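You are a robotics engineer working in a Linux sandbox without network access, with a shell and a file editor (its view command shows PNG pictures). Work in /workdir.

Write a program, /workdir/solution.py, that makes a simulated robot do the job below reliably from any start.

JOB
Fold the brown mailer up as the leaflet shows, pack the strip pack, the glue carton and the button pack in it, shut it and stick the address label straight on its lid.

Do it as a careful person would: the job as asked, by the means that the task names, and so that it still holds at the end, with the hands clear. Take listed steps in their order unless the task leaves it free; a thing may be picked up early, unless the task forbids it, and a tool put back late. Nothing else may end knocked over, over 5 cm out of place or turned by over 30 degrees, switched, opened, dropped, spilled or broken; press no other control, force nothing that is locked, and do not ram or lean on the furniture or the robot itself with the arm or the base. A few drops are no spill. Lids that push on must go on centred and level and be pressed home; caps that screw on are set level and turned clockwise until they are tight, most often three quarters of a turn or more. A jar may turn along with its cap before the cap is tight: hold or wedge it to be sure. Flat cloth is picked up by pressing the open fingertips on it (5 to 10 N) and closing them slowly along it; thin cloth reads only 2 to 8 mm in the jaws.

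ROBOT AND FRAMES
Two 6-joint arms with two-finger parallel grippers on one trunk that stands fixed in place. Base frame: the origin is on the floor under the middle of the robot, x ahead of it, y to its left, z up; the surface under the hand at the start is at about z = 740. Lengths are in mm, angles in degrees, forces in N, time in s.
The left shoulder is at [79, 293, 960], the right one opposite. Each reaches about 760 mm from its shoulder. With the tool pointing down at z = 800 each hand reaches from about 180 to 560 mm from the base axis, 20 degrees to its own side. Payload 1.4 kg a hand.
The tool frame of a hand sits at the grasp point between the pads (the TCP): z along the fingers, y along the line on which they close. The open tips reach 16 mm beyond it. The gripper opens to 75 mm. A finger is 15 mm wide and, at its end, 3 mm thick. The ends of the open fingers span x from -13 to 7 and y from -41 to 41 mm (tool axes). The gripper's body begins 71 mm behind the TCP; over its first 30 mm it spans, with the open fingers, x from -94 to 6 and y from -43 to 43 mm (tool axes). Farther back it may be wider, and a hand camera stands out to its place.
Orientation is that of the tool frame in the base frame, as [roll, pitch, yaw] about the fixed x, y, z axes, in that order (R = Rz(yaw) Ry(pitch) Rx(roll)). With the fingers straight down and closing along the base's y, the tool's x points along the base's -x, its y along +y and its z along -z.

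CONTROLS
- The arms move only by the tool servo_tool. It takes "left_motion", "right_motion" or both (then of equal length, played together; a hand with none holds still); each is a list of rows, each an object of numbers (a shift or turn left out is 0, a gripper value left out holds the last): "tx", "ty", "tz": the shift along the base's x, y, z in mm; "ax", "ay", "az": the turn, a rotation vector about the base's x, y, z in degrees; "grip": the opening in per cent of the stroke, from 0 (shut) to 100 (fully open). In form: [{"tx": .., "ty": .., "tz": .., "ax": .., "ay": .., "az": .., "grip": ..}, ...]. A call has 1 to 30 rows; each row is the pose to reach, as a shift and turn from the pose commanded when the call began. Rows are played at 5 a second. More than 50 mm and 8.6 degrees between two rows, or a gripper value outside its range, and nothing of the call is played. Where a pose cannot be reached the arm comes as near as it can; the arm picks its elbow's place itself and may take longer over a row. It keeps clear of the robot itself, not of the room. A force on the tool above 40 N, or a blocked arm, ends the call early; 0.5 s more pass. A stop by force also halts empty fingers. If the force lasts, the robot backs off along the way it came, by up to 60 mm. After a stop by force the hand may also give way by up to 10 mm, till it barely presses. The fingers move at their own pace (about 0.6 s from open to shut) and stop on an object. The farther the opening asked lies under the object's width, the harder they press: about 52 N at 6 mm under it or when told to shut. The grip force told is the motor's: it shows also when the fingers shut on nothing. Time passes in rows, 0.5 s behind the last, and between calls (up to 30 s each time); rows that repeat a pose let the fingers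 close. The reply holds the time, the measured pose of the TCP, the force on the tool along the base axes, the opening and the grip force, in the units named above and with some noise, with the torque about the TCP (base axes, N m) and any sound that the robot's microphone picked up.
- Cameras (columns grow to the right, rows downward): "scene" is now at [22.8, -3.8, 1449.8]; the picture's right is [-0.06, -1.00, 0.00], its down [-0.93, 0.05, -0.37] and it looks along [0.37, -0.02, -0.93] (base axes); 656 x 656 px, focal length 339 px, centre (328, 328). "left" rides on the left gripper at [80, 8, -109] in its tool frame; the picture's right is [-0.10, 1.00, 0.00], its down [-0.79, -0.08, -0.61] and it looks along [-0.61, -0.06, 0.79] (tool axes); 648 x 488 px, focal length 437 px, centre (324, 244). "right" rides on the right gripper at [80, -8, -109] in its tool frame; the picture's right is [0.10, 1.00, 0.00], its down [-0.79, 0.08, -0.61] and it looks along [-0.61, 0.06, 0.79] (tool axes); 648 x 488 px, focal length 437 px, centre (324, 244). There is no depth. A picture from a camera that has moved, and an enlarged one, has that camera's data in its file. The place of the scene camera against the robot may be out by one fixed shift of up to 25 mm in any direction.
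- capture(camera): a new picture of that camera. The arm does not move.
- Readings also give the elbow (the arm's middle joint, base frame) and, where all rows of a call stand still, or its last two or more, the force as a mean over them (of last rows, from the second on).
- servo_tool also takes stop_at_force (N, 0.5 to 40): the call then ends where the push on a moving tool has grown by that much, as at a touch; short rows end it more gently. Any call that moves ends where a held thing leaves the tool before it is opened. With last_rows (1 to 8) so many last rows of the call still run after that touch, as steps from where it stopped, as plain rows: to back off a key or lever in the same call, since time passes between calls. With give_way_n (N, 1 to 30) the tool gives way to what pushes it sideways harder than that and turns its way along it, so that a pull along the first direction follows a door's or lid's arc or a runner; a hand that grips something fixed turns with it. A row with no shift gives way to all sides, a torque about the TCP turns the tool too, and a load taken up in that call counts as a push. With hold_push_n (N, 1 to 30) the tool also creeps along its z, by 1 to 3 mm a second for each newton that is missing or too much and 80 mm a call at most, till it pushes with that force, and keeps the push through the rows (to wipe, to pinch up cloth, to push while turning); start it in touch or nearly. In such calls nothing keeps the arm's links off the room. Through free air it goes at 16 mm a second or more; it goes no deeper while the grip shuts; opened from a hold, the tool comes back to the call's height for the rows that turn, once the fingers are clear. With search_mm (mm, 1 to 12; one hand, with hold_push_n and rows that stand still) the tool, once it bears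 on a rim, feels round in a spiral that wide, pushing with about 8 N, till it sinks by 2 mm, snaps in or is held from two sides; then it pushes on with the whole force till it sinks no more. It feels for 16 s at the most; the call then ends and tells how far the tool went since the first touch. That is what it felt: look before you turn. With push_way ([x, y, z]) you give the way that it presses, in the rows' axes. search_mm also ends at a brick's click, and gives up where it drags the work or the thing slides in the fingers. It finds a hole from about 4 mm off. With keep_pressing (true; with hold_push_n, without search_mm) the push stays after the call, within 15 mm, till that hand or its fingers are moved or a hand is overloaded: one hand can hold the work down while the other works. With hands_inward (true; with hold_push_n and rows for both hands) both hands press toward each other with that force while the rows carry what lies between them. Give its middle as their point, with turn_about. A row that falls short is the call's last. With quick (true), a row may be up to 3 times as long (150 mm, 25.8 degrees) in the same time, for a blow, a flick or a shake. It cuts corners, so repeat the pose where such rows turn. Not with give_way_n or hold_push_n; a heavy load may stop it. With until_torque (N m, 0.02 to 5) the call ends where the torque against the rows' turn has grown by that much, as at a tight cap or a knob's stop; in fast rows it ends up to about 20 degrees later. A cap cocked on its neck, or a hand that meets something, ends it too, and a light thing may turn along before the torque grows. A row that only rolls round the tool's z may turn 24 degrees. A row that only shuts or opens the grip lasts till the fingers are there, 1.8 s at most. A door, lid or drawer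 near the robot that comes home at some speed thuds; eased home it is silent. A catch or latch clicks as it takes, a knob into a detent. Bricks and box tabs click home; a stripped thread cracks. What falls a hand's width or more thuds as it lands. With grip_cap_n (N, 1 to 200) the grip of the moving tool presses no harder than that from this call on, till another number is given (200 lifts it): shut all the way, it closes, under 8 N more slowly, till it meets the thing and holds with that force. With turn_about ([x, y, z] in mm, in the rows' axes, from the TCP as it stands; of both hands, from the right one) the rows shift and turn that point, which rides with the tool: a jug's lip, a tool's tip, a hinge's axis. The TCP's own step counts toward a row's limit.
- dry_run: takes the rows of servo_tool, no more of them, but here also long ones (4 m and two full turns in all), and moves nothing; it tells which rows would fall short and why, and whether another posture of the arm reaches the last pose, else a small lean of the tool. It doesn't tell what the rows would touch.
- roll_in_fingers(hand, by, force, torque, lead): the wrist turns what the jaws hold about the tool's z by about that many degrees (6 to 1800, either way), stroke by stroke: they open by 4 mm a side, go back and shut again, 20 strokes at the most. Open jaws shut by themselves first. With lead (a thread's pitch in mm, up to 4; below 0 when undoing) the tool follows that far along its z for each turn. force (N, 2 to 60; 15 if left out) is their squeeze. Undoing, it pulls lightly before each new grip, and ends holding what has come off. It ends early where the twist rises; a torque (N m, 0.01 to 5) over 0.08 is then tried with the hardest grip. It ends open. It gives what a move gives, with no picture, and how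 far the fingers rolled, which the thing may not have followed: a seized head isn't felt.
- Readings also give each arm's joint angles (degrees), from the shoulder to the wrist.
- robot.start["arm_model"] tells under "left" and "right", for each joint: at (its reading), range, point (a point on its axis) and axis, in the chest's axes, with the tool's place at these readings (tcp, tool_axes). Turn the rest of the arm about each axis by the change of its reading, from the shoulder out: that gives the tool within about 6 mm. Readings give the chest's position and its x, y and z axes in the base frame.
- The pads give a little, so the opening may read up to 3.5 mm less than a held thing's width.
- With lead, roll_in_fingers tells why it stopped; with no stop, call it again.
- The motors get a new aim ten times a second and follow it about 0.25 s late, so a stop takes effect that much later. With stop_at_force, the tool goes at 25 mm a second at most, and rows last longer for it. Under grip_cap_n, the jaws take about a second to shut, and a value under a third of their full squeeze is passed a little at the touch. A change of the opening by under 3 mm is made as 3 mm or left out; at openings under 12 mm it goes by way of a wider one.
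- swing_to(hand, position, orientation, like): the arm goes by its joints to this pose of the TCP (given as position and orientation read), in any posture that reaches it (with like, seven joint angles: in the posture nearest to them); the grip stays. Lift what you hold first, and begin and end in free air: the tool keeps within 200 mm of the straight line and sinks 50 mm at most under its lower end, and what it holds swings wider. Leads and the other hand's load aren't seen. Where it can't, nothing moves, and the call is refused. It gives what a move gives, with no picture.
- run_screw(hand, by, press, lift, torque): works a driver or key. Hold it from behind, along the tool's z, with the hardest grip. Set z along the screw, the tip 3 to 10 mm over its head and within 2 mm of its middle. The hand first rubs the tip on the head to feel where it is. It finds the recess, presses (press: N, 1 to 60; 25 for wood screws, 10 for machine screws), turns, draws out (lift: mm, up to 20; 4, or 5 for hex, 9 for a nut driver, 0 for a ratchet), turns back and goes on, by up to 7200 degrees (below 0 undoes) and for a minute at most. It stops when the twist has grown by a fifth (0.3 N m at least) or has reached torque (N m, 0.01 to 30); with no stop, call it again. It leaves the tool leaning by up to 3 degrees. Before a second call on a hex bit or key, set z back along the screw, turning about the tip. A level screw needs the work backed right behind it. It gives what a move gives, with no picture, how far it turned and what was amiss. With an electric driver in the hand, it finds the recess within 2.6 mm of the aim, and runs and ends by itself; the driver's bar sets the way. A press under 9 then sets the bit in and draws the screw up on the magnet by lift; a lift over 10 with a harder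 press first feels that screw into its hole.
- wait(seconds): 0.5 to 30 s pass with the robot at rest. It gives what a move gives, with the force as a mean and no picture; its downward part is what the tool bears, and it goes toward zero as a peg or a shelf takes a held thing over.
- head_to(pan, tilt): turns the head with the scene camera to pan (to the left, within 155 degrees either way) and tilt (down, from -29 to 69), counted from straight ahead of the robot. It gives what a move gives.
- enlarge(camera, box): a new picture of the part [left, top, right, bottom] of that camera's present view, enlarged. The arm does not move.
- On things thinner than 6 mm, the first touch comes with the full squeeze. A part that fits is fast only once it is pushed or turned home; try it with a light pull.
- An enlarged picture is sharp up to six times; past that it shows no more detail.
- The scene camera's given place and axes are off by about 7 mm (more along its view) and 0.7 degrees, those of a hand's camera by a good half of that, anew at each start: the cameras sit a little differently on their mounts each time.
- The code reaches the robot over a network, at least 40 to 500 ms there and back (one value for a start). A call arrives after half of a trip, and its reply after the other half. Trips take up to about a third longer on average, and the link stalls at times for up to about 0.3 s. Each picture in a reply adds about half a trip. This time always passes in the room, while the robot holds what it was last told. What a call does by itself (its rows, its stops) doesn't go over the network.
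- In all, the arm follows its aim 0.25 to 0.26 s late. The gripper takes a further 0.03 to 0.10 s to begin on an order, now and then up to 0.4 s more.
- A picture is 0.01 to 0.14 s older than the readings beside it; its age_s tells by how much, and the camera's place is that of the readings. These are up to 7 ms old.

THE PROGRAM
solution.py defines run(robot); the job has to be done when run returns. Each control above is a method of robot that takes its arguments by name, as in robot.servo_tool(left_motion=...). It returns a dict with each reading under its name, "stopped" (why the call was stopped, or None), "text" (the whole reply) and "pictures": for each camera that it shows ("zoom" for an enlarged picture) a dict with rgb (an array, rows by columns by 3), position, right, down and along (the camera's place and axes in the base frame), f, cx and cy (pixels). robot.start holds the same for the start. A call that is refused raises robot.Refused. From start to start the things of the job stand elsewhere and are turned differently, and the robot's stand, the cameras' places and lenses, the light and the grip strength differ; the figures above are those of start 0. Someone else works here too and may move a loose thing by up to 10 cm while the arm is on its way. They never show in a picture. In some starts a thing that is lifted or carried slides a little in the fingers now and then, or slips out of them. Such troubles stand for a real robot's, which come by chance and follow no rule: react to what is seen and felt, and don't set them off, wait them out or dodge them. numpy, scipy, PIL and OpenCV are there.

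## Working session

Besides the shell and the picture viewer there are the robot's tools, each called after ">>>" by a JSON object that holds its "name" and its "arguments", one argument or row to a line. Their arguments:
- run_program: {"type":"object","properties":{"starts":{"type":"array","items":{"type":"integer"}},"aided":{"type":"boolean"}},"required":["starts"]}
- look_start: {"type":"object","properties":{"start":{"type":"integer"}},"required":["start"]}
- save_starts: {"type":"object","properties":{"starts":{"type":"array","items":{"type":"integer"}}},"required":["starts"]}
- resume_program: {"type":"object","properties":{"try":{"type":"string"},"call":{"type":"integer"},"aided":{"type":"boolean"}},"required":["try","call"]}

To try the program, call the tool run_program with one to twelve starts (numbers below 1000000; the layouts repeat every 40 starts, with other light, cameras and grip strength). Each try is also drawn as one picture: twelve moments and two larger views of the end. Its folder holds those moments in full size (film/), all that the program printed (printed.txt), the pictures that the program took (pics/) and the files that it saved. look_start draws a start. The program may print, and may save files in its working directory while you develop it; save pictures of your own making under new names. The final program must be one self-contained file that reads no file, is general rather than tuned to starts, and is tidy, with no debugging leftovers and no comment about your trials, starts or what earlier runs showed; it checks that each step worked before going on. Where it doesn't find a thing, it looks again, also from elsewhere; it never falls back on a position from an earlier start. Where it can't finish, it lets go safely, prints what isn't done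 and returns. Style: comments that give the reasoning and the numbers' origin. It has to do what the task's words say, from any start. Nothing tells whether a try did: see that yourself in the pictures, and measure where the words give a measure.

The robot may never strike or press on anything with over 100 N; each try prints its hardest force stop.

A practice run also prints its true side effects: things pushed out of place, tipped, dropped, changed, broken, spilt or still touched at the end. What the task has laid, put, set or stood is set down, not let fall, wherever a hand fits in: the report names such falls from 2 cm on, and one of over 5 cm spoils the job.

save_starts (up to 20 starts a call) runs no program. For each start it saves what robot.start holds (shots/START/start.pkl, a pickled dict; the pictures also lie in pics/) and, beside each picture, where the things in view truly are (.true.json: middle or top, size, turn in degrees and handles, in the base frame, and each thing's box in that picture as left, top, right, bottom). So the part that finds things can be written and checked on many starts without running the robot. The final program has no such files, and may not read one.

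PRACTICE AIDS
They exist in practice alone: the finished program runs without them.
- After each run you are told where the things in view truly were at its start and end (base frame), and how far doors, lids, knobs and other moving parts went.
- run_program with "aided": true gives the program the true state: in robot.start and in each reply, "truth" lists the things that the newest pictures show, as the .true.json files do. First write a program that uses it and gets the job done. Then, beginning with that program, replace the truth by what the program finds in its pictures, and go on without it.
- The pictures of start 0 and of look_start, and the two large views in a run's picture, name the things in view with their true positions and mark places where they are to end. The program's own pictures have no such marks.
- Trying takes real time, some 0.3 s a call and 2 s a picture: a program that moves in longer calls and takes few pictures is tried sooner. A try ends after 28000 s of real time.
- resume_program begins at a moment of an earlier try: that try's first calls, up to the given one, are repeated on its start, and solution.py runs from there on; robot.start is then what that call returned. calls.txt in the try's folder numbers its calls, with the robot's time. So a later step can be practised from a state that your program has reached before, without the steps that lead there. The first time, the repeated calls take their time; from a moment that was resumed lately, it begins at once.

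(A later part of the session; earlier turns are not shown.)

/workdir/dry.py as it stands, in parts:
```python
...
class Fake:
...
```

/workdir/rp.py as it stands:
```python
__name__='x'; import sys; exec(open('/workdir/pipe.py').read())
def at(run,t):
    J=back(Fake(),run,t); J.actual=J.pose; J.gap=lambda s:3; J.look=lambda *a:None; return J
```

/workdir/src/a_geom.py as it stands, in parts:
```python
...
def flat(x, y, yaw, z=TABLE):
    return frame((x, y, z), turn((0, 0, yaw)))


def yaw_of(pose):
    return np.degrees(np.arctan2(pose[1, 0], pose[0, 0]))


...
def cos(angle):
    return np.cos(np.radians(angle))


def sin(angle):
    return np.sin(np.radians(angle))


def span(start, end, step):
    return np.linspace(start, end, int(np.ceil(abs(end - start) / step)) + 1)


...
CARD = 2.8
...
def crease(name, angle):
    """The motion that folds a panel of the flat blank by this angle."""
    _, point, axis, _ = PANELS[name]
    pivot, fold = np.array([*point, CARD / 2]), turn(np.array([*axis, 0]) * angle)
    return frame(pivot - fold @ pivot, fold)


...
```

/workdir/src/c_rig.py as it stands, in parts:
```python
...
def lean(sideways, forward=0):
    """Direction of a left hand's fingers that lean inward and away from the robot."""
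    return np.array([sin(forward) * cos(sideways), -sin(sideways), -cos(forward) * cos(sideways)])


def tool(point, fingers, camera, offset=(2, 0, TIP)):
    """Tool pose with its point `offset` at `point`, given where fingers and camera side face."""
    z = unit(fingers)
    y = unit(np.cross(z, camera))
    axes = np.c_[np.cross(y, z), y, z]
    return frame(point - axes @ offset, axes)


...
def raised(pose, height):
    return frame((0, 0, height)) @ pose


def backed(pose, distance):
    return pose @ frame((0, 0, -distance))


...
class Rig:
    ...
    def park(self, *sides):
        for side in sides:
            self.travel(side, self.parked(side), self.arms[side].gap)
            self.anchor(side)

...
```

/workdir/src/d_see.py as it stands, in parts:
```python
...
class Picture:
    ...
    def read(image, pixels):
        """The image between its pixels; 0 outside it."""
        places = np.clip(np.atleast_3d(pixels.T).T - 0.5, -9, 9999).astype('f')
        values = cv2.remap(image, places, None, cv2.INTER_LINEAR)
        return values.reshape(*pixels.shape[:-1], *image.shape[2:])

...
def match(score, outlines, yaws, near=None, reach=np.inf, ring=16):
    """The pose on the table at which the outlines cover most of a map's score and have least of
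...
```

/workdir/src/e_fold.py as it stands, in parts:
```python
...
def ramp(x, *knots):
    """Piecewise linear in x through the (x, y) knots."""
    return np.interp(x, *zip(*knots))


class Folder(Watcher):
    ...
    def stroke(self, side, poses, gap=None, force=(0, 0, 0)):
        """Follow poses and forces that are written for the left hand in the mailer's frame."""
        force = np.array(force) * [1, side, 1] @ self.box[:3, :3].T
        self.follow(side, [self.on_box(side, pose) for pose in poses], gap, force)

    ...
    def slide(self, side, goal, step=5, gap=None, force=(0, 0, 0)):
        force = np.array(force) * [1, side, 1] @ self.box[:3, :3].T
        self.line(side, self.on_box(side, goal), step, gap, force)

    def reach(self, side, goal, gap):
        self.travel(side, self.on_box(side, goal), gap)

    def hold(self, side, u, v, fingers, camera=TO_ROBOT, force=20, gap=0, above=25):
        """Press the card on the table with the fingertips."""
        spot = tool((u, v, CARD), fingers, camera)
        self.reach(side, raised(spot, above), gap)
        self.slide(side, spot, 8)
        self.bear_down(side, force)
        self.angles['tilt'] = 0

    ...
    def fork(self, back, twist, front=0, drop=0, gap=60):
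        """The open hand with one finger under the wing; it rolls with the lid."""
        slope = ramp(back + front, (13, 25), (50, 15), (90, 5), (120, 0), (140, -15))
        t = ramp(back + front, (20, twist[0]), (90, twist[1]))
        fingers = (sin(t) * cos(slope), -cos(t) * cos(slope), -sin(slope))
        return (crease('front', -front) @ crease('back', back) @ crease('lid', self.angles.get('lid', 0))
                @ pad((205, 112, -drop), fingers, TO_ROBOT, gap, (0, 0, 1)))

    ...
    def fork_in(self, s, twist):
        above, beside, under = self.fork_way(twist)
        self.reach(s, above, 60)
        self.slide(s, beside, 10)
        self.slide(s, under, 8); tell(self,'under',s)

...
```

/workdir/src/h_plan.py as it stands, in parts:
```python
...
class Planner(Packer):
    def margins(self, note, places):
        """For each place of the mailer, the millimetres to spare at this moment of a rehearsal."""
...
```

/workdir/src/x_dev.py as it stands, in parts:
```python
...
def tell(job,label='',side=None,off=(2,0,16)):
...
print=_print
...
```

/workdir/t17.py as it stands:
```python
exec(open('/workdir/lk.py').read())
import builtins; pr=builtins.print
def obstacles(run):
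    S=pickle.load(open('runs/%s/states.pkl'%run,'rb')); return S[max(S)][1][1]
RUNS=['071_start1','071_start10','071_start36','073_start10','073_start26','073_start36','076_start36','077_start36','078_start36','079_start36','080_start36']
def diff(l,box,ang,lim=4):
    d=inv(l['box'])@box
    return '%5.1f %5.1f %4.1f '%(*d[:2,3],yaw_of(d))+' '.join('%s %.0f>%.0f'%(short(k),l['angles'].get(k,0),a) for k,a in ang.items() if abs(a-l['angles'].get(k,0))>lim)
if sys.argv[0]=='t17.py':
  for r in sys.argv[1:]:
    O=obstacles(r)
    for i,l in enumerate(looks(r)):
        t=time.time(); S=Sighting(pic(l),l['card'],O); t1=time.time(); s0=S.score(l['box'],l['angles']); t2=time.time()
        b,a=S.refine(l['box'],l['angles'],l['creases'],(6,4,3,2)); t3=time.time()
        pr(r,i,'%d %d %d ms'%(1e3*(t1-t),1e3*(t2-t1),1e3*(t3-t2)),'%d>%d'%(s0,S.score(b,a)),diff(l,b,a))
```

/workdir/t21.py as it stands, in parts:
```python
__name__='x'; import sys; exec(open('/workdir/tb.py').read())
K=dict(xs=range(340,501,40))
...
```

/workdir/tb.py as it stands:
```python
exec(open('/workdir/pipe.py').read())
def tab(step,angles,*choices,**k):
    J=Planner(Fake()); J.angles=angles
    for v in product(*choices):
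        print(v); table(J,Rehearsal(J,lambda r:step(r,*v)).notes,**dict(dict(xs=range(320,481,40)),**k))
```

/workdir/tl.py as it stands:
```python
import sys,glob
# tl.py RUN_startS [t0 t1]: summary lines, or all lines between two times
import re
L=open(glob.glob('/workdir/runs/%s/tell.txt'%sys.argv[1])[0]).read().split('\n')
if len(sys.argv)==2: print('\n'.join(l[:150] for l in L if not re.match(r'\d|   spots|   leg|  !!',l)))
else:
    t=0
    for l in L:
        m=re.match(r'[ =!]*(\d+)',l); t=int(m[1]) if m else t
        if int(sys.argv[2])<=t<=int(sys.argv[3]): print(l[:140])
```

```bash
cd /workdir && cat pipe.py; cat src/d_see.py
```

```text
__name__='x'; exec(open('/workdir/plan.py').read())
W=pickle.load(open('worlds.pkl','rb'))
def world(k,cls=None):
    w=W[k]; J=(cls or Planner)(Fake()); J.box=w['box']; J.board=w["board"]; J.label=w["label"]; J.packs={n:pickle.load(open("packs.pkl","rb"))[k][n.split()[0]] for n in PACKS}
    J.keep_clear('board',footprint(w['board'],BOARD),766); J.keep_clear('feeder',footprint(w['label']@frame((33,0,0)),FEEDER)|footprint(w['label'],LABEL),815)
    J.keep_clear('leaflet',(GRID[...,0]>w['foot'])&(abs(GRID[...,1]-w['ly'][1]+205)<205)|(GRID[...,0]>900),1140); return J
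if sys.argv[0]=='pipe.py':
  for k in map(int,sys.argv[2:]):
    J=world(k); out=[]; t=time.time()
    for name,step,*ch in PLAN[slice(*map(int,sys.argv[1].split(':')))] :
        L=ways(step,*ch); way,route=J.choose(L); v=list(product(*ch))[L.index(way)]
        if route: J.box=route[-1]
        out.append('%s%s %s%s'%(name[:7],'LR'[v[0]<0],J.why[-1],'@%d,%d,%d'%(*J.box[:2,3],yaw_of(J.box)) if route else ''))
        R=Rehearsal(J,way)
        if J.why[-1]<0: out[-1]+=str({k:v for k,v in why(J,R.notes,J.box).items() if v<0})
        J.angles=R.angles
    print(k,'%.0fs'%(time.time()-t),' | '.join(out),flush=True)


# ---------------------------------------------------------------- pictures

def along_edges(outline, step):
    """Points along a convex outline and the outward normals there."""
    points, normals = [], []
    for a, b, normal in zip(outline, np.roll(outline, -1, 0), outward(outline)):
        count = int(norm(b - a) / step)
        points += [a + (b - a) * (k + 0.5) / count for k in range(count)]
        normals += [normal] * count
    return np.array(points), np.array(normals)


def cut_edges(name):
    """Points and normals along those edges of a panel that are no creases."""
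    points, normals = along_edges(PANELS[name][3], 4)
    beyond = at_height(points + 2 * normals, 0)
    cut = np.all([slab_distance(np.eye(4), other, 0, beyond) > 0 for *_, other in PANELS.values()], 0)
    u, v = np.abs(points.T)
    cut &= (v > 13) | (name != 'front')                 # the thumb notch
    cut &= (v < 257) | (np.abs(u - 35.5) > 15)          # the tabs
    return at_height(points[cut], CARD), at_height(normals[cut], 0)


EDGES = {name: cut_edges(name) for name in PANELS}
RIM, RIM_NORMALS = (np.vstack(part) for part in zip(*EDGES.values()))


class Picture:
    """What a camera saw, where that camera was, and which pixels the arms leave clear."""

    def __init__(self, shot, side=None):
        self.camera = side
        self.rgb = cv2.GaussianBlur(shot['rgb'].astype('f'), (0, 0), 0.7)
        self.brown = self.rgb @ np.float32([1.15, 0, -1])
        self.clear = np.ones_like(self.brown)
        self.focal, self.centre = shot['f'], np.array([shot['cx'], shot['cy']])
        axes = np.array([shot['right'], shot['down'], shot['along']]).T
        self.given = self.pose = frame(shot['position'], turn(turn_vector(axes)))

    def project(self, points, pose=None):
        local = carry(inv(self.pose if pose is None else pose), points)
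        return local[..., :2] / np.maximum(local[..., 2:], 1) * self.focal + self.centre

    def hide(self, centres, radii):
        depths = carry(inv(self.pose), centres)[:, 2]
        for pixel, depth, radius in zip(self.project(centres), depths, radii):
            if depth > 1.5 * radius:
                # A ball looks larger toward the rim of a wide picture.
                slant = np.hypot(1, norm(pixel - self.centre) / self.focal)
                cv2.circle(self.clear, pixel.astype(int).tolist(),
                           int(min(slant, 2) * radius * self.focal / depth), 0, -1)

    @staticmethod
    def read(image, pixels):
        """The image between its pixels; 0 outside it."""
        places = np.clip(np.atleast_3d(pixels.T).T - 0.5, -9, 9999).astype('f')
        values = cv2.remap(image, places, None, cv2.INTER_LINEAR)
        return values.reshape(*pixels.shape[:-1], *image.shape[2:])

    def from_above(self, image, z):
        """The image as a map over GRID, right for what lies at this height."""
        return self.read(image, self.project(at_height(GRID, z)))

    def behind(self, points):
        """The places on the table that these points hide."""
        rays = points - self.pose[:3, 3]
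        return points + rays * (TABLE - points[..., 2:]) / rays[..., 2:]

    def steps(self, image, points, normals, reach):
        """Where the image falls most steeply across each edge point, within reach pixels:
        those pixels, the directions across the edge, and the steepness."""
        pixels = self.project(points)
        across = self.project(points + np.cross(normals, (0, 0, 1))) - pixels
        across = across[:, ::-1] * [1, -1] / (norm(across, axis=1)[:, None] + 1e-9)
        across *= np.sign(np.sum(across * (self.project(points + normals) - pixels), 1))[:, None]
        offsets = np.arange(-reach - 1, reach + 1.1, 0.5)
        lines = pixels[:, None] + offsets[:, None] * across[:, None]
        values, clear = self.read(image, lines), self.read(self.clear, lines) > 0.99
        fall = (values[:, :-2] - values[:, 2:]) * (clear[:, :-2] & clear[:, 2:])
        before, here, after = fall[:, :-2], fall[:, 1:-1], fall[:, 2:]
        # Of two clear steps the nearer one is taken.
        worth = np.minimum(here, 0.6 * np.percentile(here.max(1), 90)) * (1 - 0.3 * np.abs(offsets[2:-2]) / reach)
        pick = np.arange(len(points)), np.argmax(worth * (here >= np.maximum(before, after)), 1)
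        fine = (after - before)[pick] / np.maximum(2 * (2 * here - before - after)[pick], 1e-3)
        return (pixels + (offsets[2:-2][pick[1]] + np.clip(fine, -1, 1) / 2)[:, None] * across, across,
                here[pick] * clear[:, len(offsets) // 2])


def match(score, outlines, yaws, near=None, reach=np.inf, ring=16):
    """The pose on the table at which the outlines cover most of a map's score and have least of
    it round them, and the mean score by which they do."""
    half = int((max(norm(outline, axis=1).max() for outline in outlines) + ring) / CELL) + 2
    allowed = near is None or norm(GRID - near[:2, 3], axis=2) < reach
    best = (-np.inf, None)
    for yaw in yaws:
        stamp = np.zeros((2 * half + 1,) * 2, 'f')
        for outline in outlines:
            corners = outline @ turn((0, 0, yaw))[:2, :2].T / CELL + half
            cv2.fillConvexPoly(stamp, np.round(8 * corners[:, ::-1]).astype('i4'), 1, shift=3)
        stamp = 2 * stamp - cv2.dilate(stamp, np.ones((2 * int(ring / CELL) + 1,) * 2))
        fit = cv2.filter2D(score.astype('f'), -1, stamp, borderType=cv2.BORDER_CONSTANT)
        fit = np.where(allowed, fit / np.abs(stamp).sum(), -1)
        if fit.max() > best[0]:
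            best = (fit.max(), flat(*GRID[np.unravel_index(fit.argmax(), fit.shape)], yaw))
    return best[::-1]


def find_blank(picture, near=None):
    """The flat blank's pose to some millimetres, as this picture has it."""
    brown, clear = (picture.from_above(image, TABLE + CARD) for image in (picture.brown, picture.clear))
    card = np.percentile(picture.brown, 98)
    score = np.clip(4 * brown / card - 2, -1, 1) * clear
    outlines = [outline for *_, outline in PANELS.values()]
    if near is None:
        near = match(score, outlines, range(0, 360, 6))[0]
    return match(score, outlines, yaw_of(near) + np.arange(-10, 11, 2), near, 80)[0]


def align(picture, box):
    """Move the picture's camera until the flat blank's edges lie where it shows them. Returns the
    weights of that pose's six errors, or None if the edges do not fit."""
    start = picture.pose = box @ inv(find_blank(picture, box)) @ picture.pose
    points, normals, change = carry(box, RIM), RIM_NORMALS @ box[:3, :3].T, np.zeros(6)
    for reach in (30, 20, 12, 6, 4, 3):
        pixels, across, steep = picture.steps(picture.brown, points, normals, reach)
        seen = steep > 0.25 * np.percentile(steep, 95)
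        if seen.sum() < 60:
            return None

        def misses(change):
            off = picture.project(points[seen], nudged(start, change)) - pixels[seen]
            return np.r_[np.sum(off * across[seen], 1), change * np.repeat([0.01, 0.03], 3) * reach]

        fit = least_squares(misses, change, loss='cauchy', f_scale=reach / 5)
        change, picture.pose = fit.x, nudged(start, fit.x)
    if np.sum(np.abs(fit.fun) < 1) < 0.7 * picture.read(picture.clear, picture.project(points)).sum():
        return None
    # However sharp the picture, the arm's model holds only to 0.5 mm and 0.1 degrees.
    spread = inv(fit.jac.T @ fit.jac) + np.diag(np.repeat([0.3, 0.01], 3))
    return np.linalg.cholesky(inv(spread)).T


def footprint(pose, outline):
    return slab_distance(pose, outline, 0, at_height(GRID, pose[2, 3])) < CELL / 2


# ---------------------------------------------------------------- looking round, calibration

BOARD, BOARD_TOP = rectangle(150, 230), TABLE + 9
LABEL, FEEDER, FEEDER_TOP = rectangle(100, 62), rectangle(120, 118), TABLE + 75
# Expected sizes of an arm's errors: joint offsets, sag, the foot's and the camera's shift and turn.
ERROR_SIZES = np.array([[3] * 6, [0.5] * 6, [12, 12, 12, 1, 1, 1], [3, 3, 3, 0.5, 0.5, 0.5]])


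class Eyes(Rig):

    def picture(self, side=None, around=None):
        """A hand camera's picture, or the scene camera's, enlarged round the given points."""
        if side:
            arm = self.arms[side]
            picture = Picture(self.robot.capture(camera=arm.name)['pictures'][arm.name], side)
            picture.pose = arm.camera(arm.joints(self.reading), picture.given)
        elif around is None:
            picture = self.overview = Picture(self.robot.capture(camera='scene')['pictures']['scene'])
            picture.pose = picture.given @ self.scene_error
        else:
            pixels, size = self.overview.project(np.reshape(around, (-1, 3))), self.overview.brown.shape[::-1]
            low, high = np.clip([pixels.min(0), pixels.max(0)], 0, size).astype(int).tolist()
            picture = Picture(self.robot.enlarge(camera='scene', box=low + high)['pictures']['zoom'])
            picture.pose = picture.given @ self.scene_error
        plate = [(x, y, 862) for x, y in ((165, 420), (165, -420), (60, -420), (60, 420))]
        if not side:
            cv2.fillConvexPoly(picture.clear, picture.project(plate).astype('i4'), 0)
        for s, arm in self.arms.items():
            (centres,), radii = arm.balls(arm.joints(self.reading), self.reading[arm.name + '_finger_gap'])
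            near = (radii < 15) | (s != side)
            picture.hide(centres[near], radii[near] * 1.15 + 3)
        return picture

    def step_aside(self, *sides):
        """Out of the scene camera's view of board and feeder."""
        for side in sides:
            self.travel(side, mirrored(side, tool((250, 580, TABLE + 200), (0, 0, -1), (-1, 0, 0))), 60)
            self.anchor(side)

    def survey(self):
        """Find the flat blank, and map what the hands and the mailer must keep clear of."""
        self.step_aside(LEFT, RIGHT)
        for tilt in (62, 54, 68):
            self.robot.head_to(pan=0, tilt=tilt)
            self.box = find_blank(self.picture())
            picture = self.picture(around=carry(self.box, RIM * 1.12))
            self.box = find_blank(picture, self.box)
            weights = align(picture, self.box)
            if weights is not None and self.map_obstacles():
                return inv(self.box) @ picture.pose, weights, picture.given
        raise Failed('the mailer, the board or the label was not found')

    def map_obstacles(self):
        picture = self.overview
        clear = picture.from_above(picture.clear, TABLE) > 0.99
        colour = picture.from_above(picture.rgb, TABLE)
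        mailer = np.any([footprint(self.box, outline) for *_, outline in PANELS.values()], 0)
        # The card serves as the measure of brightness and colour cast.
        card = self.cards[None] = np.median(colour[mailer & clear], 0)
        beside = clear & (distance_transform_edt(~mailer) > 2)
        # What stands upright is drawn out away from the camera, so the leaflet and the wall are
        # the pale patches that reach the map's far end, and their near rim is their foot.
        patches = label_patches(beside & (colour[..., 2] > 0.9 * card[2]))[0]
        self.keep_clear('leaflet', binary_fill_holes(np.isin(patches, patches[-1]) & (patches > 0)), TABLE + 400)
        beside &= self.obstacles['leaflet'][0] > 8
        light = np.clip(6 * (picture.rgb / card).mean(2) - 2.7, -1, 1)
        self.board, board_fit = match(np.where(beside, picture.from_above(light, BOARD_TOP), -1),
                                      [BOARD], range(0, 180, 4))
        self.keep_clear('board', footprint(self.board, BOARD), BOARD_TOP + 17)
        return board_fit > 0.65 and self.find_label(picture)

    def find_label(self, picture):
        """Look for the label on its feeder, anywhere but on the mailer, the board or the leaflet."""
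        white = cv2.morphologyEx(picture.rgb[..., 2] / self.cards[None][2], cv2.MORPH_CLOSE, np.ones((5, 5)))
        white = picture.from_above(np.clip(3 * white - 3, -1, 1), FEEDER_TOP)
        beside = ((picture.from_above(picture.clear, TABLE) > 0.99) & (self.obstacles['leaflet'][0] > 8)
                  & (self.obstacles['board'][0] > 20) & ~footprint(self.box, rectangle(2 * FLOOR_U, 2 * FLOOR_V)))
        beside = on_map(beside, picture.behind(at_height(GRID, FEEDER_TOP)))
        label, fit = match(np.where(beside, white, -1), [LABEL], range(-90, 90, 4))
        if fit > 0.65:
            self.note_label(raised(label, FEEDER_TOP - TABLE))
        return fit > 0.65

    def note_label(self, pose):
        """It hangs over the feeder's near edge."""
        self.label = pose
        self.keep_clear('feeder', footprint(pose @ frame((33, 0, 0)), FEEDER) | footprint(pose, LABEL), FEEDER_TOP)

    def viewpoints(self, side, count):
        """Postures, as unlike each other as can be, from which the hand's camera sees the blank."""
        arm, dice = self.arms[side], np.random.default_rng(0)
        picture = Picture(self.robot.start['pictures'][arm.name])
        mount = inv(arm.nominal(arm.joints(self.robot.start))[0][0]) @ picture.given
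        rim, poses = carry(self.box, RIM), []
        while len(poses) < 600:
            sideways, forward, bearing, distance = dice.uniform((-10, -5, 0, 260), (55, 45, 360, 360))
            pose = mirrored(side, tool((0, 0, 0), lean(sideways, forward), (cos(bearing), sin(bearing), 0)))
            camera = pose @ mount
            # The fingers fill the lower half of the picture.
            pose = frame(rim[dice.integers(len(rim))] - carry(camera, (0, -distance / 4, distance))) @ pose
            inside = np.abs(picture.project(rim, pose @ mount) / picture.centre - (1, 0.5)) < (0.85, 0.4)
            if camera[2, 2] < -0.75 and inside.all(1).sum() > 120:
                poses.append(pose)
        postures, miss = arm.solve(poses)
        good = (miss < 1) & (np.min(list(self.room(side, postures, 75).values()), 0) > 50)
        postures = postures[good & np.all((postures > arm.limits[0] + 8) & (postures < arm.limits[1] - 8), 1)]
        chosen = [np.argmin(norm(postures - postures.mean(0), axis=1))]
        while len(chosen) < count:
            apart = norm((postures[:, None] - postures[chosen]) / postures.std(0), axis=2)
            chosen.append(np.argmax(apart.min(1)))
        return postures[chosen]

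    def calibrate(self, scene):
        """The hands stand up to 30 mm and 6 degrees from where they are read. Each camera's pose
        over the flat blank is measured in many postures, and the arms' errors are fitted to it."""
        box, views = self.box, {LEFT: [], RIGHT: []}
        for side, arm in self.arms.items():
            postures, colours = list(self.viewpoints(side, 10)), []
            while postures:
                q = postures.pop(np.argmin(norm(postures - arm.aim, axis=1)))
                try:
                    self.travel(side, arm.true(q)[0][0], 75)
                except Failed:
                    continue
                self.stay(side, rows=1)
                picture = self.picture(side)
                weights = align(picture, box)
                if weights is not None:
                    card = picture.project(carry(box, RIM - 15 * RIM_NORMALS))
                    colours += list(picture.read(picture.rgb, card)[picture.read(picture.clear, card) > 0.99])
                    views[side].append((inv(box) @ picture.pose, weights, picture.given, arm.joints(self.reading)))
            if len(views[side]) < 6:
                raise Failed(f'the {arm.name} camera did not find the flat mailer')
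            self.cards[side] = np.median(colours, 0)
            self.step_aside(side)
        return self.fit_errors(box, scene, views)

    def fit_errors(self, box, scene, views):
        def off(place, camera, view):
            error = inv(place @ view[0]) @ camera
            return view[1] @ np.r_[error[:3, 3], turn_vector(error[:3, :3])]

        def misses(x):
            place = box @ flat(*x[:3], 0)
            wrong = inv(scene[2]) @ place @ scene[0]
            parts = [wrong[:3, 3] / 16, turn_vector(wrong[:3, :3]) / 0.7, x[3:]]
            for (side, arm), error in zip(self.arms.items(), x[3:].reshape(2, 4, 6) * ERROR_SIZES):
                *_, given, q = zip(*views[side])
                cameras = arm.camera(np.array(q), np.array(given), error)
                parts += [off(place, camera, view) for camera, view in zip(cameras, views[side])]
            return np.concatenate(parts)

        fit = least_squares(misses, np.zeros(51), loss='soft_l1', f_scale=2, ftol=1e-3)
        fit = least_squares(misses, fit.x, loss='cauchy', f_scale=3, ftol=1e-4)
        for arm, error in zip(self.arms.values(), fit.x[3:].reshape(2, 4, 6) * ERROR_SIZES):
            arm.error = error
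        self.box = box @ flat(*fit.x[:3], 0)
        self.scene_error = inv(scene[2]) @ self.box @ scene[0]
        return fit.fun[54:]
```

```bash
cd /workdir && cat plan.py | head -60; python3 tl.py 102_start52 531 605; python3 tl.py 102_start52 688 822
```

```text
exec(open('/workdir/dry.py').read())
import time
def A(**k):
    a={}
    for n,v in k.items():
        if n in('front','back','lid','tuck'): a[n]=v
        elif n=='ears': a.update({(w+' ear',s):v for w in('front','back') for s in(1,-1)})
        elif n=='rolled':
            for s in v: a.update({('outer',s):90,('top',s):81,('inner',s):99})
        elif n=='wings':
            for s in v: a[('wing',s)]=100
    return a
UP=dict(front=86,back=86,ears=85); BOX=dict(front=88,back=88,ears=90,rolled=(1,-1))
def chain(j,s,u=-34):
    j.hold(-s,-25,40,lean(15,16),TO_ROBOT,20); j.lift_chain(s,u); j.angles['top',s]=25; j.angles['inner',s]=0; j.raise_side(s); j.roll(s)
def chain2(j,s,u=-30):
    j.take_wall(-s); j.stay(-s,force=(0,0,-18)); j.lift_chain(s,u); j.angles['top',s]=25; j.angles['inner',s]=0; j.raise_side(s); j.roll(s)
def wing(j,s): j.take_wall(-s,35,-30); j.stay(-s,force=(0,0,-18)); j.fold_wing(s)
STEPS={'crease_back':(lambda j:j.crease_back(1),{}),'raise_lid':(lambda j:j.raise_lid(1),A(back=13)),'front':(lambda j:j.fold_front(1),A(back=86,front=14)),
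'bear':(lambda j:j.fold_ear(1,'back'),A(front=80,back=80)),'fear':(lambda j:j.fold_ear(1,'front'),A(front=80,back=75)),
'sfront':(lambda j:(j.hold(-1,-25,40,lean(15,16),TO_ROBOT,20),j.straighten(1,'front')),A(front=70,back=70,ears=83)),
'sback':(lambda j:(j.hold(-1,-25,40,lean(15,16),TO_ROBOT,20),j.straighten(1,'back')),A(front=82,back=70,ears=83)),
'chain':(lambda j:chain(j,1),A(**UP)),'chain2':(lambda j:chain2(j,1),A(**UP,rolled=(-1,))),'wing':(lambda j:wing(j,1),A(**BOX)),
'tuck':(lambda j:j.fold_tuck(1),A(**BOX,wings=(1,-1))),'shut':(lambda j:j.shut(1),A(**BOX,wings=(1,-1),tuck=42))}
def why(J,notes,place):
    m={}
    for n in notes:
        for k,v in J.margins(n,place[None]).items(): m[k]=min(m.get(k,999),v[0])
    return {k:int(v) for k,v in m.items() if v<20}
def table(J,notes,xs=range(300,461,20),ys=range(200,-201,-50),ps=range(-30,31,10)):
    P=np.array([flat(x,y,p) for x in xs[::-1] for p in ps for y in ys]); t=time.time(); S=J.spare(notes,P).reshape(len(xs),len(ps),len(ys))
    print('','best %d'%S.max(),P[S.argmax()][:2,3],yaw_of(P[S.argmax()]).round(),why(J,notes,P[S.argmax()]))
    for x,r in zip(xs[::-1],S):
        if r.max()>-10: print(x,'|'.join(''.join(' ' if v<=-10 else '.' if v<0 else str(min(9,int(v/5))) for v in q) for q in r))
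if __name__=='__main__':
    J=Planner(Fake())
    for n in sys.argv[1:] or STEPS:
        f,a=STEPS[n]; J.angles=a; print(n); table(J,Rehearsal(J,f).notes)
   532 [371. 138.  -0.]   
   leg [368.5 132.4  -0.2] [371.  137.8  -0.3]
== 531.9 Folding back (-1, (15, -45), 0, 4) (-206, -1)
541 hold [-8.7  5.4 -3.6] F26 box[366.8 137.6   0.1   0. ] back=11
549 under [1.3 1.  3.3] F26 lid=-1
555 up [-5.2 -3.3 -8.8] F26 Rwin=6 back=97 lid=5
557 pinched 2.2 [ 3.7 -3.4 -1. ] F26 back=93
569 up [6.5 1.3 5.9] box[362.3 141.3   2.4   0. ] Rwin=-16
574 taken [ 4.9  2.9 -4.3] Lbe=-2 back=136 lid=3 Rbe=-2
577 out [1.3 3.7 6.5] box[305.  119.4  -5.8   0. ] Lbe=-0 Rwin=-2 back=108
582 flat [-2.4  9.2 -9.9] box[275.4 119.3   2.4   0. ] Lbe=2
589 out 
   601 [281. 121.   1.] tilt=0 front=29 back=72  
   spots [   0.   150.     2.8    0.  -150.     2.8] 26
   688 [382. 133.   3.]   
   leg [386.1 129.2  -1. ] [382.1 132.9   3.2]
== 688.2 Folding front (1, (10, 75), 72) (0, 16)
697 hold [-6.9 -5.2 -4.2] F21 box[378.4 132.    3.5   0. ] back=65 lid=0
705 push [ 2.5 -1.6  0.7] F23 front=22
706 load 3.1 [ 4.3 -3.   2.1] F25 front=34
708 load 2.6 [ 6.4 -4.3  1.7] F25 box[379.4 132.    3.1   0. ] front=52
710 load 2.6 [-1.6 -3.7 -1.4] F24 box[381.2 132.8   2.1   0. ] front=58
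711 load 3.1 [-6.6 -2.6 -2.2] F24 box[383.6 134.    0.8   0. ] front=66
712 load 3.9 [-9.2 -4.3 -3.9] F24 front=76
714 load 5.9 [-15.2  -2.5  -7.5] F23 box[385.6 134.8   0.2   0. ] front=79
715 load 9.0 [-22.5  -1.1 -12.4] F23 box[387.8 135.4  -1.1   0. ]
717 load 9.0 [-29.4   2.  -17.2] F23 box[390.4 136.   -2.4   0. ] front=75
718 load 4.2 [-33.1   4.1 -19. ] F23
720 load 0.0 [-32.4   3.4 -18.1] F24
723 back [-2.3  0.5  0.2] F22 box[395.8 138.   -5.1   0. ] front=47
727 free  front=42
   736 [400. 138.  -5.] front=41  
   spots [ -30.    60.     2.8    0.  -220.     2.8] 27
   775 [374. 139.  -3.]   
   leg [369.6 138.1  -1.4] [374.4 138.5  -3. ]
== 775.4 Folding front (-1, (10, 75), 72) (25, 21)
784 hold [-9.3  0.4 -2.6] F24 box[370.4 137.6  -2.9   0. ]
793 push [6.2 3.4 3.6] F24 front=44
794 load 2.3 [12.1  6.7  2.8] F25 front=60
796 load 2.0 [ 1.7  6.  -1.7] F25 front=68
797 load 2.3 [-4.8  6.2 -2.7] F24 front=76
799 load 3.8 [-12.6   5.8  -2.2] F24 front=83
800 load 4.9 [-5.8  5.1  0.1] F26 front=107
802 load 7.6 [-7.6  4.9  3.3] F23 front=120
803 load 9.0 [-20.2   9.6   6.5] F25
805 load 9.0 [-28.5  13.5   4.2] F25
806 load 9.0 [-28.3  14.3   4.7] F24
809 back [0.5 1.8 0.2] F25 box[372.4 137.   -1.8   0. ] front=71
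813 free  front=69
   822 [376. 138.  -2.] front=71  
== 821.5 Folding ('back ear', 1) (1, 'back') (13,)
```

```bash
cd /workdir && cat > t30.py <<'E'
exec(open('/workdir/tb.py').read())
def pinch(self,a,t,cam,slope=0,gap=CARD):
    fingers=(sin(t)*cos(slope),-cos(t)*cos(slope),-sin(slope))
    return crease('back',a)@tool((205,112,CARD/2),fingers,(cam,0,0))
def over(self,s,t,cam,sl):
    first=self.angles['back']
    def at(a): return pinch(self,a,t,cam,ramp(a,(45,sl),(100,0),(155,-sl)))
    self.reach(s,raised(backed(at(first),60),20),56); self.slide(s,at(first),10)
    arc=span(first,156,4); self.stroke(s,[at(a) for a in arc],0,[(0,0,-ramp(a,(80,1),(140,5))) for a in arc])
    self.slide(s,backed(at(85),70),12,gap=40)
def lift(self,s,twist,held):
    self.hold(-s, -35, held, lean(10, 12), (-0.3, 1, 0), 20, above=75)
    self.fork_in(s, twist)
    arc = span(self.angles['back'], 98, 4)
    self.stroke(s, [self.fork(a, twist) for a in arc], force=[(-1.5 * sin(a), 0, 1.5 * cos(a)) for a in arc])
tab(over,A(back=48,front=22),[1],(-10,-28,-45),(-1,1),(15,),ps=range(-20,21,10))
tab(lift,A(back=12,front=22),[1],[(10,-28),(10,0)],[10],ps=range(-20,21,10))
E
python3 t30.py
```

```text
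(1, -10, -1, 15)
 best 46 [ 480. -200.] 10.0 {}
480          |         |         |    35789|  01  012
440          |         |      46 |    31112|  .      
400          |         |     2333|    .    |         
360          |      046|     .   |         |         
320          |      10.|         |         |         
(1, -10, 1, 15)
 best -13 [440. 200.] 20.0 {'joints': -183}
(1, -28, -1, 15)
 best 4 [ 480. -200.] 20.0 {'commanded plate': 4}
480          |         |         |         |    ..000
(1, -28, 1, 15)
 best -11 [320.  50.] -10.0 {'joints': -107, 'plate': 0, 'commanded plate': -11}
(1, -45, -1, 15)
 best -11 [360. 150.] 20.0 {'joints': -152, 'plate': -22, 'commanded plate': -43}
(1, -45, 1, 15)
 best -11 [320. 100.] 0.0 {'joints': -283, 'plate': -20, 'commanded plate': -35}
(1, (10, -28), 10)
 best 48 [480. -50.] 20.0 {}
480          |         |         |   56780 |  7789987
440          |         |         |  4567789| 36788988
400          |         |   223453| 23456678| 55677898
360          |    012  |  1123446| 22345568|344566788
320          |   .00...|  0012221| 11234454| 33335543
(1, (10, 0), 10)
 best 16 [ 480. -200.] 20.0 {'joints': 16}
480          |         |         |    0120 |       03
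440          |         |         |       03|        .
400          |         |       13|        .|         
360          |      .  |        0|         |         
320          |        .|         |         |         
```

```bash
cd /workdir && cat > t30.py <<'E'
exec(open('/workdir/tb.py').read())
def pinch(a,t,w,u=205):
    return crease('back',a)@crease(('wing',1),w)@tool((u,110,CARD/2),(sin(t),-cos(t),0),(-1,0,0))
def over(self,s,t,w0,w1,u):
    first=self.angles['back']
    def at(a): return pinch(a,t,ramp(a,(45,w0),(100,0),(150,-w1)),u)
    self.reach(s,raised(backed(at(first),60),20),56); self.slide(s,at(first),10)
    arc=span(first,154,4); self.stroke(s,[at(a) for a in arc],0,[(0,0,-ramp(a,(80,1),(140,5))) for a in arc])
    self.slide(s,backed(at(85),70),12,gap=40)
def comb(self,s,twist,w1,held):
    self.hold(-s, -35, held, lean(10, 12), (-0.3, 1, 0), 20, above=75)
    self.fork_in(s, twist)
    arc = span(self.angles['back'], 98, 4)
    self.stroke(s, [self.fork(a, twist) for a in arc], force=[(-1.5 * sin(a), 0, 1.5 * cos(a)) for a in arc])
    self.park(-s)
    def at(a): return pinch(a,twist[1],ramp(a,(100,0),(150,-w1)))
    arc=span(98,154,4); self.stroke(s,[at(a) for a in arc],0,[(0,0,-ramp(a,(80,1),(140,5))) for a in arc])
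tab(over,A(back=48,front=22),[1],(-10,-20),[15],(28,),[205,180],ps=range(-20,21,10))
tab(comb,A(back=12,front=22),[1],[(10,-20),(10,-28),(10,-36)],[28],[10],ps=range(-20,21,10))
E
python3 t30.py
```

```text
(1, -10, 15, 28, 205)
 best 65 [ 480. -200.] 20.0 {}
480          |         |         |     3899|   179999
440          |         |       4 |     5999|   267788
400          |         |      179|    .4455|   0.0001
360          |        3|      223|        .|         
320          |       11|         |         |         
(1, -10, 15, 28, 180)
 best 78 [ 440. -200.] 10.0 {}
480          |         |         |     1799|   .69999
440          |         |       37|     3999|   069889
400          |         |      059|     5999|   134444
360          |        2|      377|    .1122|      ...
320          |       05|      .00|         |         
(1, -20, 15, 28, 205)
 best 57 [ 480. -200.] 20.0 {}
480          |         |         |         |   799999
440          |         |         |    .9999|  0246555
400          |         |         |    22233|    .....
360          |         |     0000|         |         
(1, -20, 15, 28, 180)
 best 63 [ 480. -200.] 20.0 {}
480          |         |         |      74 |   599999
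440          |         |         |    28999|   567777
400          |         |     .595|    47777|   .11111
360          |         |     2555|    .0001|         
320          |      033|      ...|         |         
(1, (10, -20), 28, 10)
 best 56 [ 480. -100.] 20.0 {}
480          |         |         |    2780 |  .799999
440          |         |         |    48899|  0246555
400          |         |     1673|    22233|    .....
360          |         |     0000|         |         
320          |      ...|         |         |         
(1, (10, -28), 28, 10)
 best 48 [480. -50.] 20.0 {}
480          |         |         |   06780 |  4689987
440          |         |         |   167788|  .033333
400          |         |    .3453|   .11222|    .....
360          |      2  |    .....|         |         
(1, (10, -36), 28, 10)
 best 36 [480. -50.] 20.0 {}
480          |         |         |   34560 |  3567655
440          |         |         |   234566|   011111
400          |         |    01243|    0000.|         
360          |     ..  |         |         |         
```

```bash
cd /workdir && cat > t30.py <<'E'
exec(open('/workdir/tb.py').read())
def pinch(a,t,w,u=205):
    return crease('back',a)@crease(('wing',1),w)@tool((u,110,CARD/2),(sin(t),-cos(t),0),(-1,0,0))
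J=Planner(Fake())
P=np.array([flat(x,y,p) for x,y,p in ((370,0,0),(400,0,0),(400,40,0),(430,0,0),(430,50,0),(400,0,10),(430,0,10),(360,0,-10))])
print([tuple(p[:2,3].astype(int))+(int(round(yaw_of(p))),) for p in P])
for t in (-12,-22,-32):
  print('t',t)
  for a in (48,70,90,110,130,142,153):
    out=[]
    for w in (30,15,0,-15,-30,-42):
        n=(1,{1:(pinch(a,t,w,185),0,np.array([0,0,-ramp(a,(80,1),(140,5))]))},A(back=a,front=22)); M=J.margins(n,P); M.pop('wrist')
        m=np.min(list(M.values()),0); out.append('%3d:'%w+''.join(' ' if v<=-10 else '.' if v<0 else str(min(9,int(v/5))) for v in m))
    print('%4d'%a,' '.join(out))
E
python3 t30.py
```

```text
[(np.int64(370), np.int64(0), 0), (np.int64(400), np.int64(0), 0), (np.int64(400), np.int64(40), 0), (np.int64(430), np.int64(0), 0), (np.int64(430), np.int64(50), 0), (np.int64(400), np.int64(0), 10), (np.int64(430), np.int64(0), 10), (np.int64(360), np.int64(0), -10)]
t -12
  48  30:99999999  15:8878 997   0:     11  -15:         -30:         -42:        
  70  30:99999999  15:99797996   0:33 3 44  -15:         -30:         -42:        
  90  30:99999899  15:99696995   0:33333661 -15:     33  -30:         -42:        
 110  30:          15:15685 .4   0:4434199  -15:     66  -30:         -42:        
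 130  30:          15:           0:5525  2  -15:     99  -30:         -42:        
 142  30:          15:           0: 115     -15:     89  -30:         -42:        
 153  30:          15:           0:  1 .    -15:     15  -30:         -42:        
t -22
  48  30:99999999  15:91   99    0:         -15:         -30:         -42:        
  70  30:99999999  15:99999999   0:87   99  -15:         -30:         -42:        
  90  30:99999999  15:99999999   0:99999999 -15:00   99  -30:         -42:        
 110  30:.3468 06  15:99999899   0:99999999 -15:32 1 99  -30:         -42:        
 130  30:          15:           0:69998488 -15:43 2 99  -30:     32  -42:        
 142  30:          15:           0: 1568  7 -15:54 3 59  -30:     43  -42:        
 153  30:          15:           0:         -15:23 2  2  -30:     43  -42:     .  
t -32
  48  30:943  99   15:     9     0:         -15:         -30:         -42:        
  70  30:99999999  15:99999999   0:82   99  -15:         -30:         -42:        
  90  30:99999999  15:99999999   0:99999999 -15:7612 99. -30:     0   -42:        
 110  30:69999699  15:99999999   0:99999999 -15:9928099. -30:     55  -42:        
 130  30:          15: 0347  4   0:59999489 -15:9939199. -30:.    97  -42:     10 
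 142  30:          15:           0: 2367  4 -15:48391370 -30:1.   98  -42:     32 
 153  30:          15:           0:         -15:.2361 00 -30:1.   37  -42:     42 
```

```bash
cd /workdir && for s in 40 41 43 47 52 60 64 66; do python3 - <<E
import re
L=open('/workdir/runs/102_start$s/tell.txt').read().split('\n'); o=''
for i,l in enumerate(L):
    if re.match(r'== \S+ Folding back \(-?1, \d+, -?\d+\)',l):
        o='$s '+l.split('back')[1][:14]
        for m in L[i+1:i+9]:
            if m.startswith('=='): break
            g=re.match(r'\d+ (down|push|up) (\[.*?\])(.*)',m)
            if g: o+=' '+g[1]+g[2]+''.join(re.findall(r' back=\d+',g[3]))
            if m.startswith('   ') and 'back=' in m: o+=' ->'+re.findall(r'back=\S+',m)[0]
        print(o)
E
done
```

```text
40  (1, 19, 10) ( down[-4.1  7.3 -1.4] push[ 3.3  5.9 -0.7] up[13.   2.8 -5.7] ->back=1
40  (-1, 19, -5)  ->back=2
40  (-1, 19, -5)  down[-4.8 -2.3  1.5] push[-9.5 -4.3  0.4] up[16.8  3.8  0.4] ->back=3
41  (-1, 12, -5)  down[-7.2 -5.5  0.3] push[-11.7  -7.6   0.1] up[10.8 -0.2  0. ] ->back=3
41  (-1, 12, -5)  down[-7.5 -8.7  0.1] push[-11.7  -9.8  -0.1] up[11.6  0.9  0.3] ->back=4
41  (-1, 12, 10)  down[-6.3 -8.   0.7] push[-11.6  -9.6  -0. ] up[12.8  1.8 -0.3] ->back=3
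43  (1, 19, -5) ( down[-10.2   4.6  -0.5] push[3.4 1.  1.6] up[13.5  1.4 -0.6] back=6 ->back=8
47  (-1, 12, -5)  down[-5.9 -0.7  1.8] push[-11.3  -5.3   1.9] up[14.3  0.8  0.1] ->back=3
47  (-1, 19, -5)  ->back=2
47  (-1, 19, -5)  down[-2.3  2.1  2.8] push[-7.7 -3.   2.5] up[14.2 -0.3 -0.2] back=6 ->back=8
52  (-1, 19, 10)  down[-4.1 -5.9 -1. ] push[ 4.4 -5.8 -0.4] up[15.7  0.1 -5.3] back=8 ->back=10
60  (1, 19, -5) ( down[-8.5 -1.5 -0.4] push[-15.1   0.6  -0.9] up[16.5 -0.9  0.4] ->back=1
60  (1, 19, -5) ( down[-10.5  -1.6  -0.3] push[-16.3  -0.2  -0.7] up[15.1  1.1 -0.7] ->back=2
60  (1, 19, -5) ( down[-8.3  0.1 -0.4] push[-14.6   0.4  -0.7] up[15.   0.5 -0.8] ->back=1
64  (-1, 19, 10)  down[-2.5 -5.6 -1.5] push[-0.5 -4.8 -1.5] up[11.7 -2.3 -6.6] back=7 ->back=9
66  (-1, 19, -5)  down[-6.  -6.7 -1.6] push[-11.5  -8.1  -2.5] up[11.8 -2.1 -3. ] ->back=1
66  (-1, 19, 10)  down[-6.1 -8.  -1.7] push[-8.3 -8.4 -1.5] up[12.1  0.8 -3.2] back=11 ->back=13
```

```bash
cd /workdir && python3 tl.py 102_start64 300 545 | grep -v spots | head -60; python3 tl.py 102_start43 | tail -22; python3 tl.py 102_start47 | tail -22
```

```text
301 up [11.7 -2.3 -6.6] F20 box[389.8  63.4  -8.    7. ] back=7
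302 off  F19
   314 [391.  70.  -8.] tilt=8 back=9  
   364 [348.  20.   5.]   mis[31. 28. 33.]
   leg [341.   10.5   4.4] [348.   19.8   5.2]
== 364.1 Folding front (1, (10, -28), 25) (-32, 22)
379 hold [-7.6 -3.9  1.9] F29 box[346.   12.4   4.8   0. ] back=11
387 under [-1.   0.8  1.6] F29
393 tip [-2.3  0.4  1.3] F6 box[280.7   0.4   6.4  54. ] front=-2 Lwin=3 lid=6 back=38
396 down [-7.  -1.7 -3.2] F4 box[288.8   0.4   6.4  44. ] front=-12 lid=-3 back=-12
398 out [-0.4 -0.9 -3.4] F4 box[294.5   0.2   2.   48. ] front=-7 Lwin=-2
402 free [-2.7 -1.  -2.9] box[305.8   9.    8.7   0. ] front=-1 Lwin=1 back=-0
   409 [307.  17.   9.] tilt=2 front=-1 back=4  
   452 [348.  54.   5.]   mis[34. 31. 20.]
   leg [347.4  61.7   5.2] [348.4  53.8   5.5]
== 451.7 Folding front (1, (10, -28), 0) (-3, 25)
465 hold [-6.3 -2.6  1.5] F27 box[348.   47.    5.3   0. ]
473 under [-3.4  6.6  2. ] F25 box[356.6  37.   -0.2   0. ] lid=-0
479 tip [-5.2 -1.1  3.5] F28
482 down [-4.  -1.8 -2.3] F27
484 out [ 1.9  0.1 -3.3] F27
488 free [-1.1 -0.3 -3. ]
   495 [358.  44.   0.] front=1  mis[23. 21.]
== 495.4 Folding front (1, (10, -28), 0) (24,)
511 hold [-4.7 -2.2  2. ] F25
519 under [ 3.6 16.5  2.8] F25 box[360.4  27.2  -4.6   0. ]
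525 tip [-5.8 -0.7  2.1] F27
529 down [-5.  -1.9 -1.9] F27
531 out [ 1.1  0.7 -4.5] F26
534 free [-1.8  0.2 -3.5]
   542 [362.  34.  -5.] front=3  
FAILED Failed('Folding front did not work') [2279, 2131, 2108, 2105, 429]
   144 [358. 140. -23.] Lfe=4  
   232 [387.  86.  -6.]   
== 232.5 Folding back (1, 19, -5) (3, 25)
   270 [386.  86.  -6.] tilt=6 back=8  
   315 [389.  60.   6.]   
== 315.0 Folding front (1, (10, -28), 0) (-1, 21)
   356 [388.  60.   5.] front=23  
== 355.9 Folding back (-1, (15, -45), 20, 4) (10,)
   450 [364.  61.  16.] tilt=0 back=84 Lbe=-7 Rbe=-8  
== 449.5 Folding front (-1, (10, 75), 72) (15,)
   507 [373.  61.  19.] front=74 back=77 Lbe=-11  mis[ 98. 140. 141.]
== 506.6 Folding ('back ear', 1) (1, 'back') (11,)
   552 [371.  60.  19.] front=87 back=63 Lbe=81 Lout=13 Rbe=-5 Rinn=9  Lout:13/0 mis[68. 72. 64.]
Folding ('front ear', 1): the front wall is not between the fingers
    572.9  [[0, -1, -1, 1, 1, -1], [0, 2, 1, -1, 1, 0], [0, 0, -4], [0, -2, 4]] []
   581 [385.  74.  22.] front=51 back=69 Lfe=1 Lout=2 Rinn=4  
Folding ('front ear', 1): an arm was stopped on its way
    606.6 stopped in row 12 (left hand): the force on the tool passed its limit at 40 [[-1, 5, -3, -20, 3, -4], [2, 2, 4, 5, -5, 3], [1, -2, 3], [-1, 
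   621 [385.  74.   9.] Lfe=2  
== 621.0 Folding ('front ear', 1) (1, 'front') (19,)
   663 [386.  74.   9.] front=73 Lfe=7  Lfe:7/19 mis[25. 34. 49.]
FAILED Failed("Folding ('front ear', 1) did not work") [2279, 2135, 2108, 2105, 429]
   272 [365. -59.  28.]   
== 271.8 Folding back (-1, 12, -5) (-32, 8)
   313 [367. -57.  27.] back=3  
== 312.9 Folding back (-1, 19, -5) (2,)
Folding back: an arm was stopped on its way
    351.5 stopped in row 3 (right hand): the force on the tool passed its limit at 40 [[0, 6, 3, 8, 8, -2], [1, 3, 2, -3, 0, 1], [-1, 1, 3], [0, 0, 3]
   370 [365. -56.  28.] back=2  
== 369.6 Folding back (-1, 19, -5) (2,)
   434 [367. -56.  27.] tilt=7 back=8  
   474 [349.  -4.   2.]   
== 474.0 Folding front (-1, (10, -28), 0) (-4, 6)
   514 [349.  -5.   2.] front=23  
== 514.3 Folding back (-1, (15, -45), 20, 4) (6,)
   600 [323.   4.  11.] tilt=0 back=83 Lbe=-10 Rbe=-9  
Folding front: an arm was stopped on its way
    642.0 stopped in row 11 (left hand): the force on the tool passed its limit at 40 [[-3, 5, -3, -15, 5, -4], [1, 3, -1, -4, -4, 1], [4, -1, 2], [1,
   657 [365.  11.  -0.] front=24 back=78  
== 656.9 Folding front (-1, (10, 75), 72) (11,)
   708 [380.   8.   8.] front=40  
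== 708.2 Folding front (-1, (10, 75), 72) (10,)
   756 [387.   7.  11.] front=57  
FAILED Failed('Folding front did not work') [2279, 2133, 2108, 2105, 429]
```

```bash
cd /workdir && cat lk.py t19.py t18.py; grep -h "mis\[" runs/102_start*/tell.txt | cut -c1-120
```

```text
exec(open('/workdir/rp.py').read())
import glob
def looks(run):
    if os.path.exists('runs/%s/looks.pks'%run):
        L=[]; f=open('runs/%s/looks.pks'%run,'rb')
        while f.peek(): L.append(pickle.load(f))
    else: L=pickle.load(open('runs/%s/looks.pkl'%run,'rb'))
    for l in L:
        l['shot']['rgb']=cv2.imdecode(l['shot']['rgb'],-1); l['clear']=cv2.imdecode(l['clear'],-1).astype('f')/255
    return L
def pic(l):
    p=Picture(l['shot']); p.pose=l['pose']; p.clear=l['clear']; return p
def overlay(l,box=None,angles=None,size=440,lines=True):
    p=pic(l); im=l['shot']['rgb'].copy()
    if lines:
      for n,F in panel_frames(l['box'] if box is None else box,l['angles'] if angles is None else angles).items():
        cv2.polylines(im,[((p.project(carry(F,at_height(PANELS[n][3],1.4)))-.5)*8).astype('i4')],True,(0,255,255),1,cv2.LINE_AA,3)
    k=size/max(im.shape); im=cv2.resize(im,None,fx=k,fy=k,interpolation=cv2.INTER_AREA); o=np.zeros((size,size,3),'u1'); o[:im.shape[0],:im.shape[1]]=im; return o
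def sheet(ims,n=3):
    ims=list(ims); ims+=[0*ims[0]]*(-len(ims)%n); cv2.imwrite('v/m.png',np.vstack([np.hstack(ims[k:k+n]) for k in range(0,len(ims),n)])[...,::-1])
exec(open('/workdir/t17.py').read())
ims=[]
for a in sys.argv[1:]:
    r,i=a.split(':'); r=[x for x in RUNS if x.startswith(r[:3]) and x.endswith(r[3:] or '36')][0]; i=int(i); L=looks(r); l=L[i]
    S=Sighting(pic(l),l['card'],obstacles(r),()); box,ang=l['before']; prev=L[i-1]['angles'] if i else ang
    b,an=S.search(box,[ang,prev],l['creases'],[],48)
    for bb,aa in ((l['box'],l['angles']),(b,an)):
        im=l['shot']['rgb'].copy(); _,P,_,_,o=S.edges(bb,aa)
        for p,k in zip(S.picture.project(P),o): cv2.circle(im,((p-.5)*8).astype(int).tolist(),10,(0,255,255) if k else (255,0,255),-1,cv2.LINE_AA,3)
        k=600/max(im.shape); im=cv2.resize(im,None,fx=k,fy=k,interpolation=cv2.INTER_AREA); z=np.zeros((600,600,3),'u1'); z[:im.shape[0],:im.shape[1]]=im; ims.append(z)
    pr(a,{short(k):(int(v),int(l['t']-l['when'].get(k,0))) for k,v in l['angles'].items() if abs(v-an.get(k,0))>4})
sheet(ims[::2]+ims[1::2],len(ims)//2)
exec(open('/workdir/t17.py').read())
mode=sys.argv[1]; rng=np.random.default_rng(1)
for r in sys.argv[2:] or RUNS:
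    O=obstacles(r); L=looks(r); out=[]; T=[]
    for i,l in enumerate(L):
        J=Watcher(Fake()); J.box,J.angles=l['before']; J.seen=L[i-1]['angles'] if i else J.angles; J.cards={None:l['card']}; J.obstacles=O; J.picture=lambda **k:pic(l)
        J.locked=[s for s in SIDES if l['angles'].get(('top',s),0)>76 and l['angles'].get(('inner',s),0)>85]
        if mode=='m': J.box=l['box']@flat(*rng.uniform(-70,70,2),rng.uniform(-20,20),0)
        t=time.time()
        try: J.look(*l['creases'])
        except Failed: pr(r,i,'LOST'); continue
        T.append(time.time()-t); b,a=J.box,J.angles
        for x in (a,l['angles']):
            for s in SIDES: x['top',s]=x.get(('top',s),0)+x.pop(('inner',s),0)
        d=inv(l['box'])@b; m=min(J.misfit); out.append(m)
        if a['tilt']>3: d[0,3]+=66*(1-cos(a['tilt'])); l['angles']['tilt']=a['tilt']
        if norm(d[:2,3])>2.5 or abs(yaw_of(d))>1 or max(abs(v-l['angles'].get(k,0)) for k,v in a.items())>7 or m>.01:
            pr(r,i,[short(c) for c in l['creases']],np.round(1000*np.array(J.misfit)),diff(l,b,a,7),flush=True)
        for s in SIDES: l['angles']['inner',s]=max(0,l['angles']['top',s]-81); l['angles']['top',s]-=l['angles']['inner',s]
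    pr(r,len(L),'t %.1f max %.1f'%(np.mean(T),max(T)),'mis med %.3f'%np.median(out))
   507 [373.  61.  19.] front=74 back=77 Lbe=-11  mis[ 98. 140. 141.]
   552 [371.  60.  19.] front=87 back=63 Lbe=81 Lout=13 Rbe=-5 Rinn=9  Lout:13/0 mis[68. 72. 64.]
   663 [386.  74.   9.] front=73 Lfe=7  Lfe:7/19 mis[25. 34. 49.]
   364 [348.  20.   5.]   mis[31. 28. 33.]
   452 [348.  54.   5.]   mis[34. 31. 20.]
   495 [358.  44.   0.] front=1  mis[23. 21.]
   519 [312. -16. -16.] tilt=0 back=74 tuck=3 Lbe=-1 Rbe=-3  mis[216.   1.]
```

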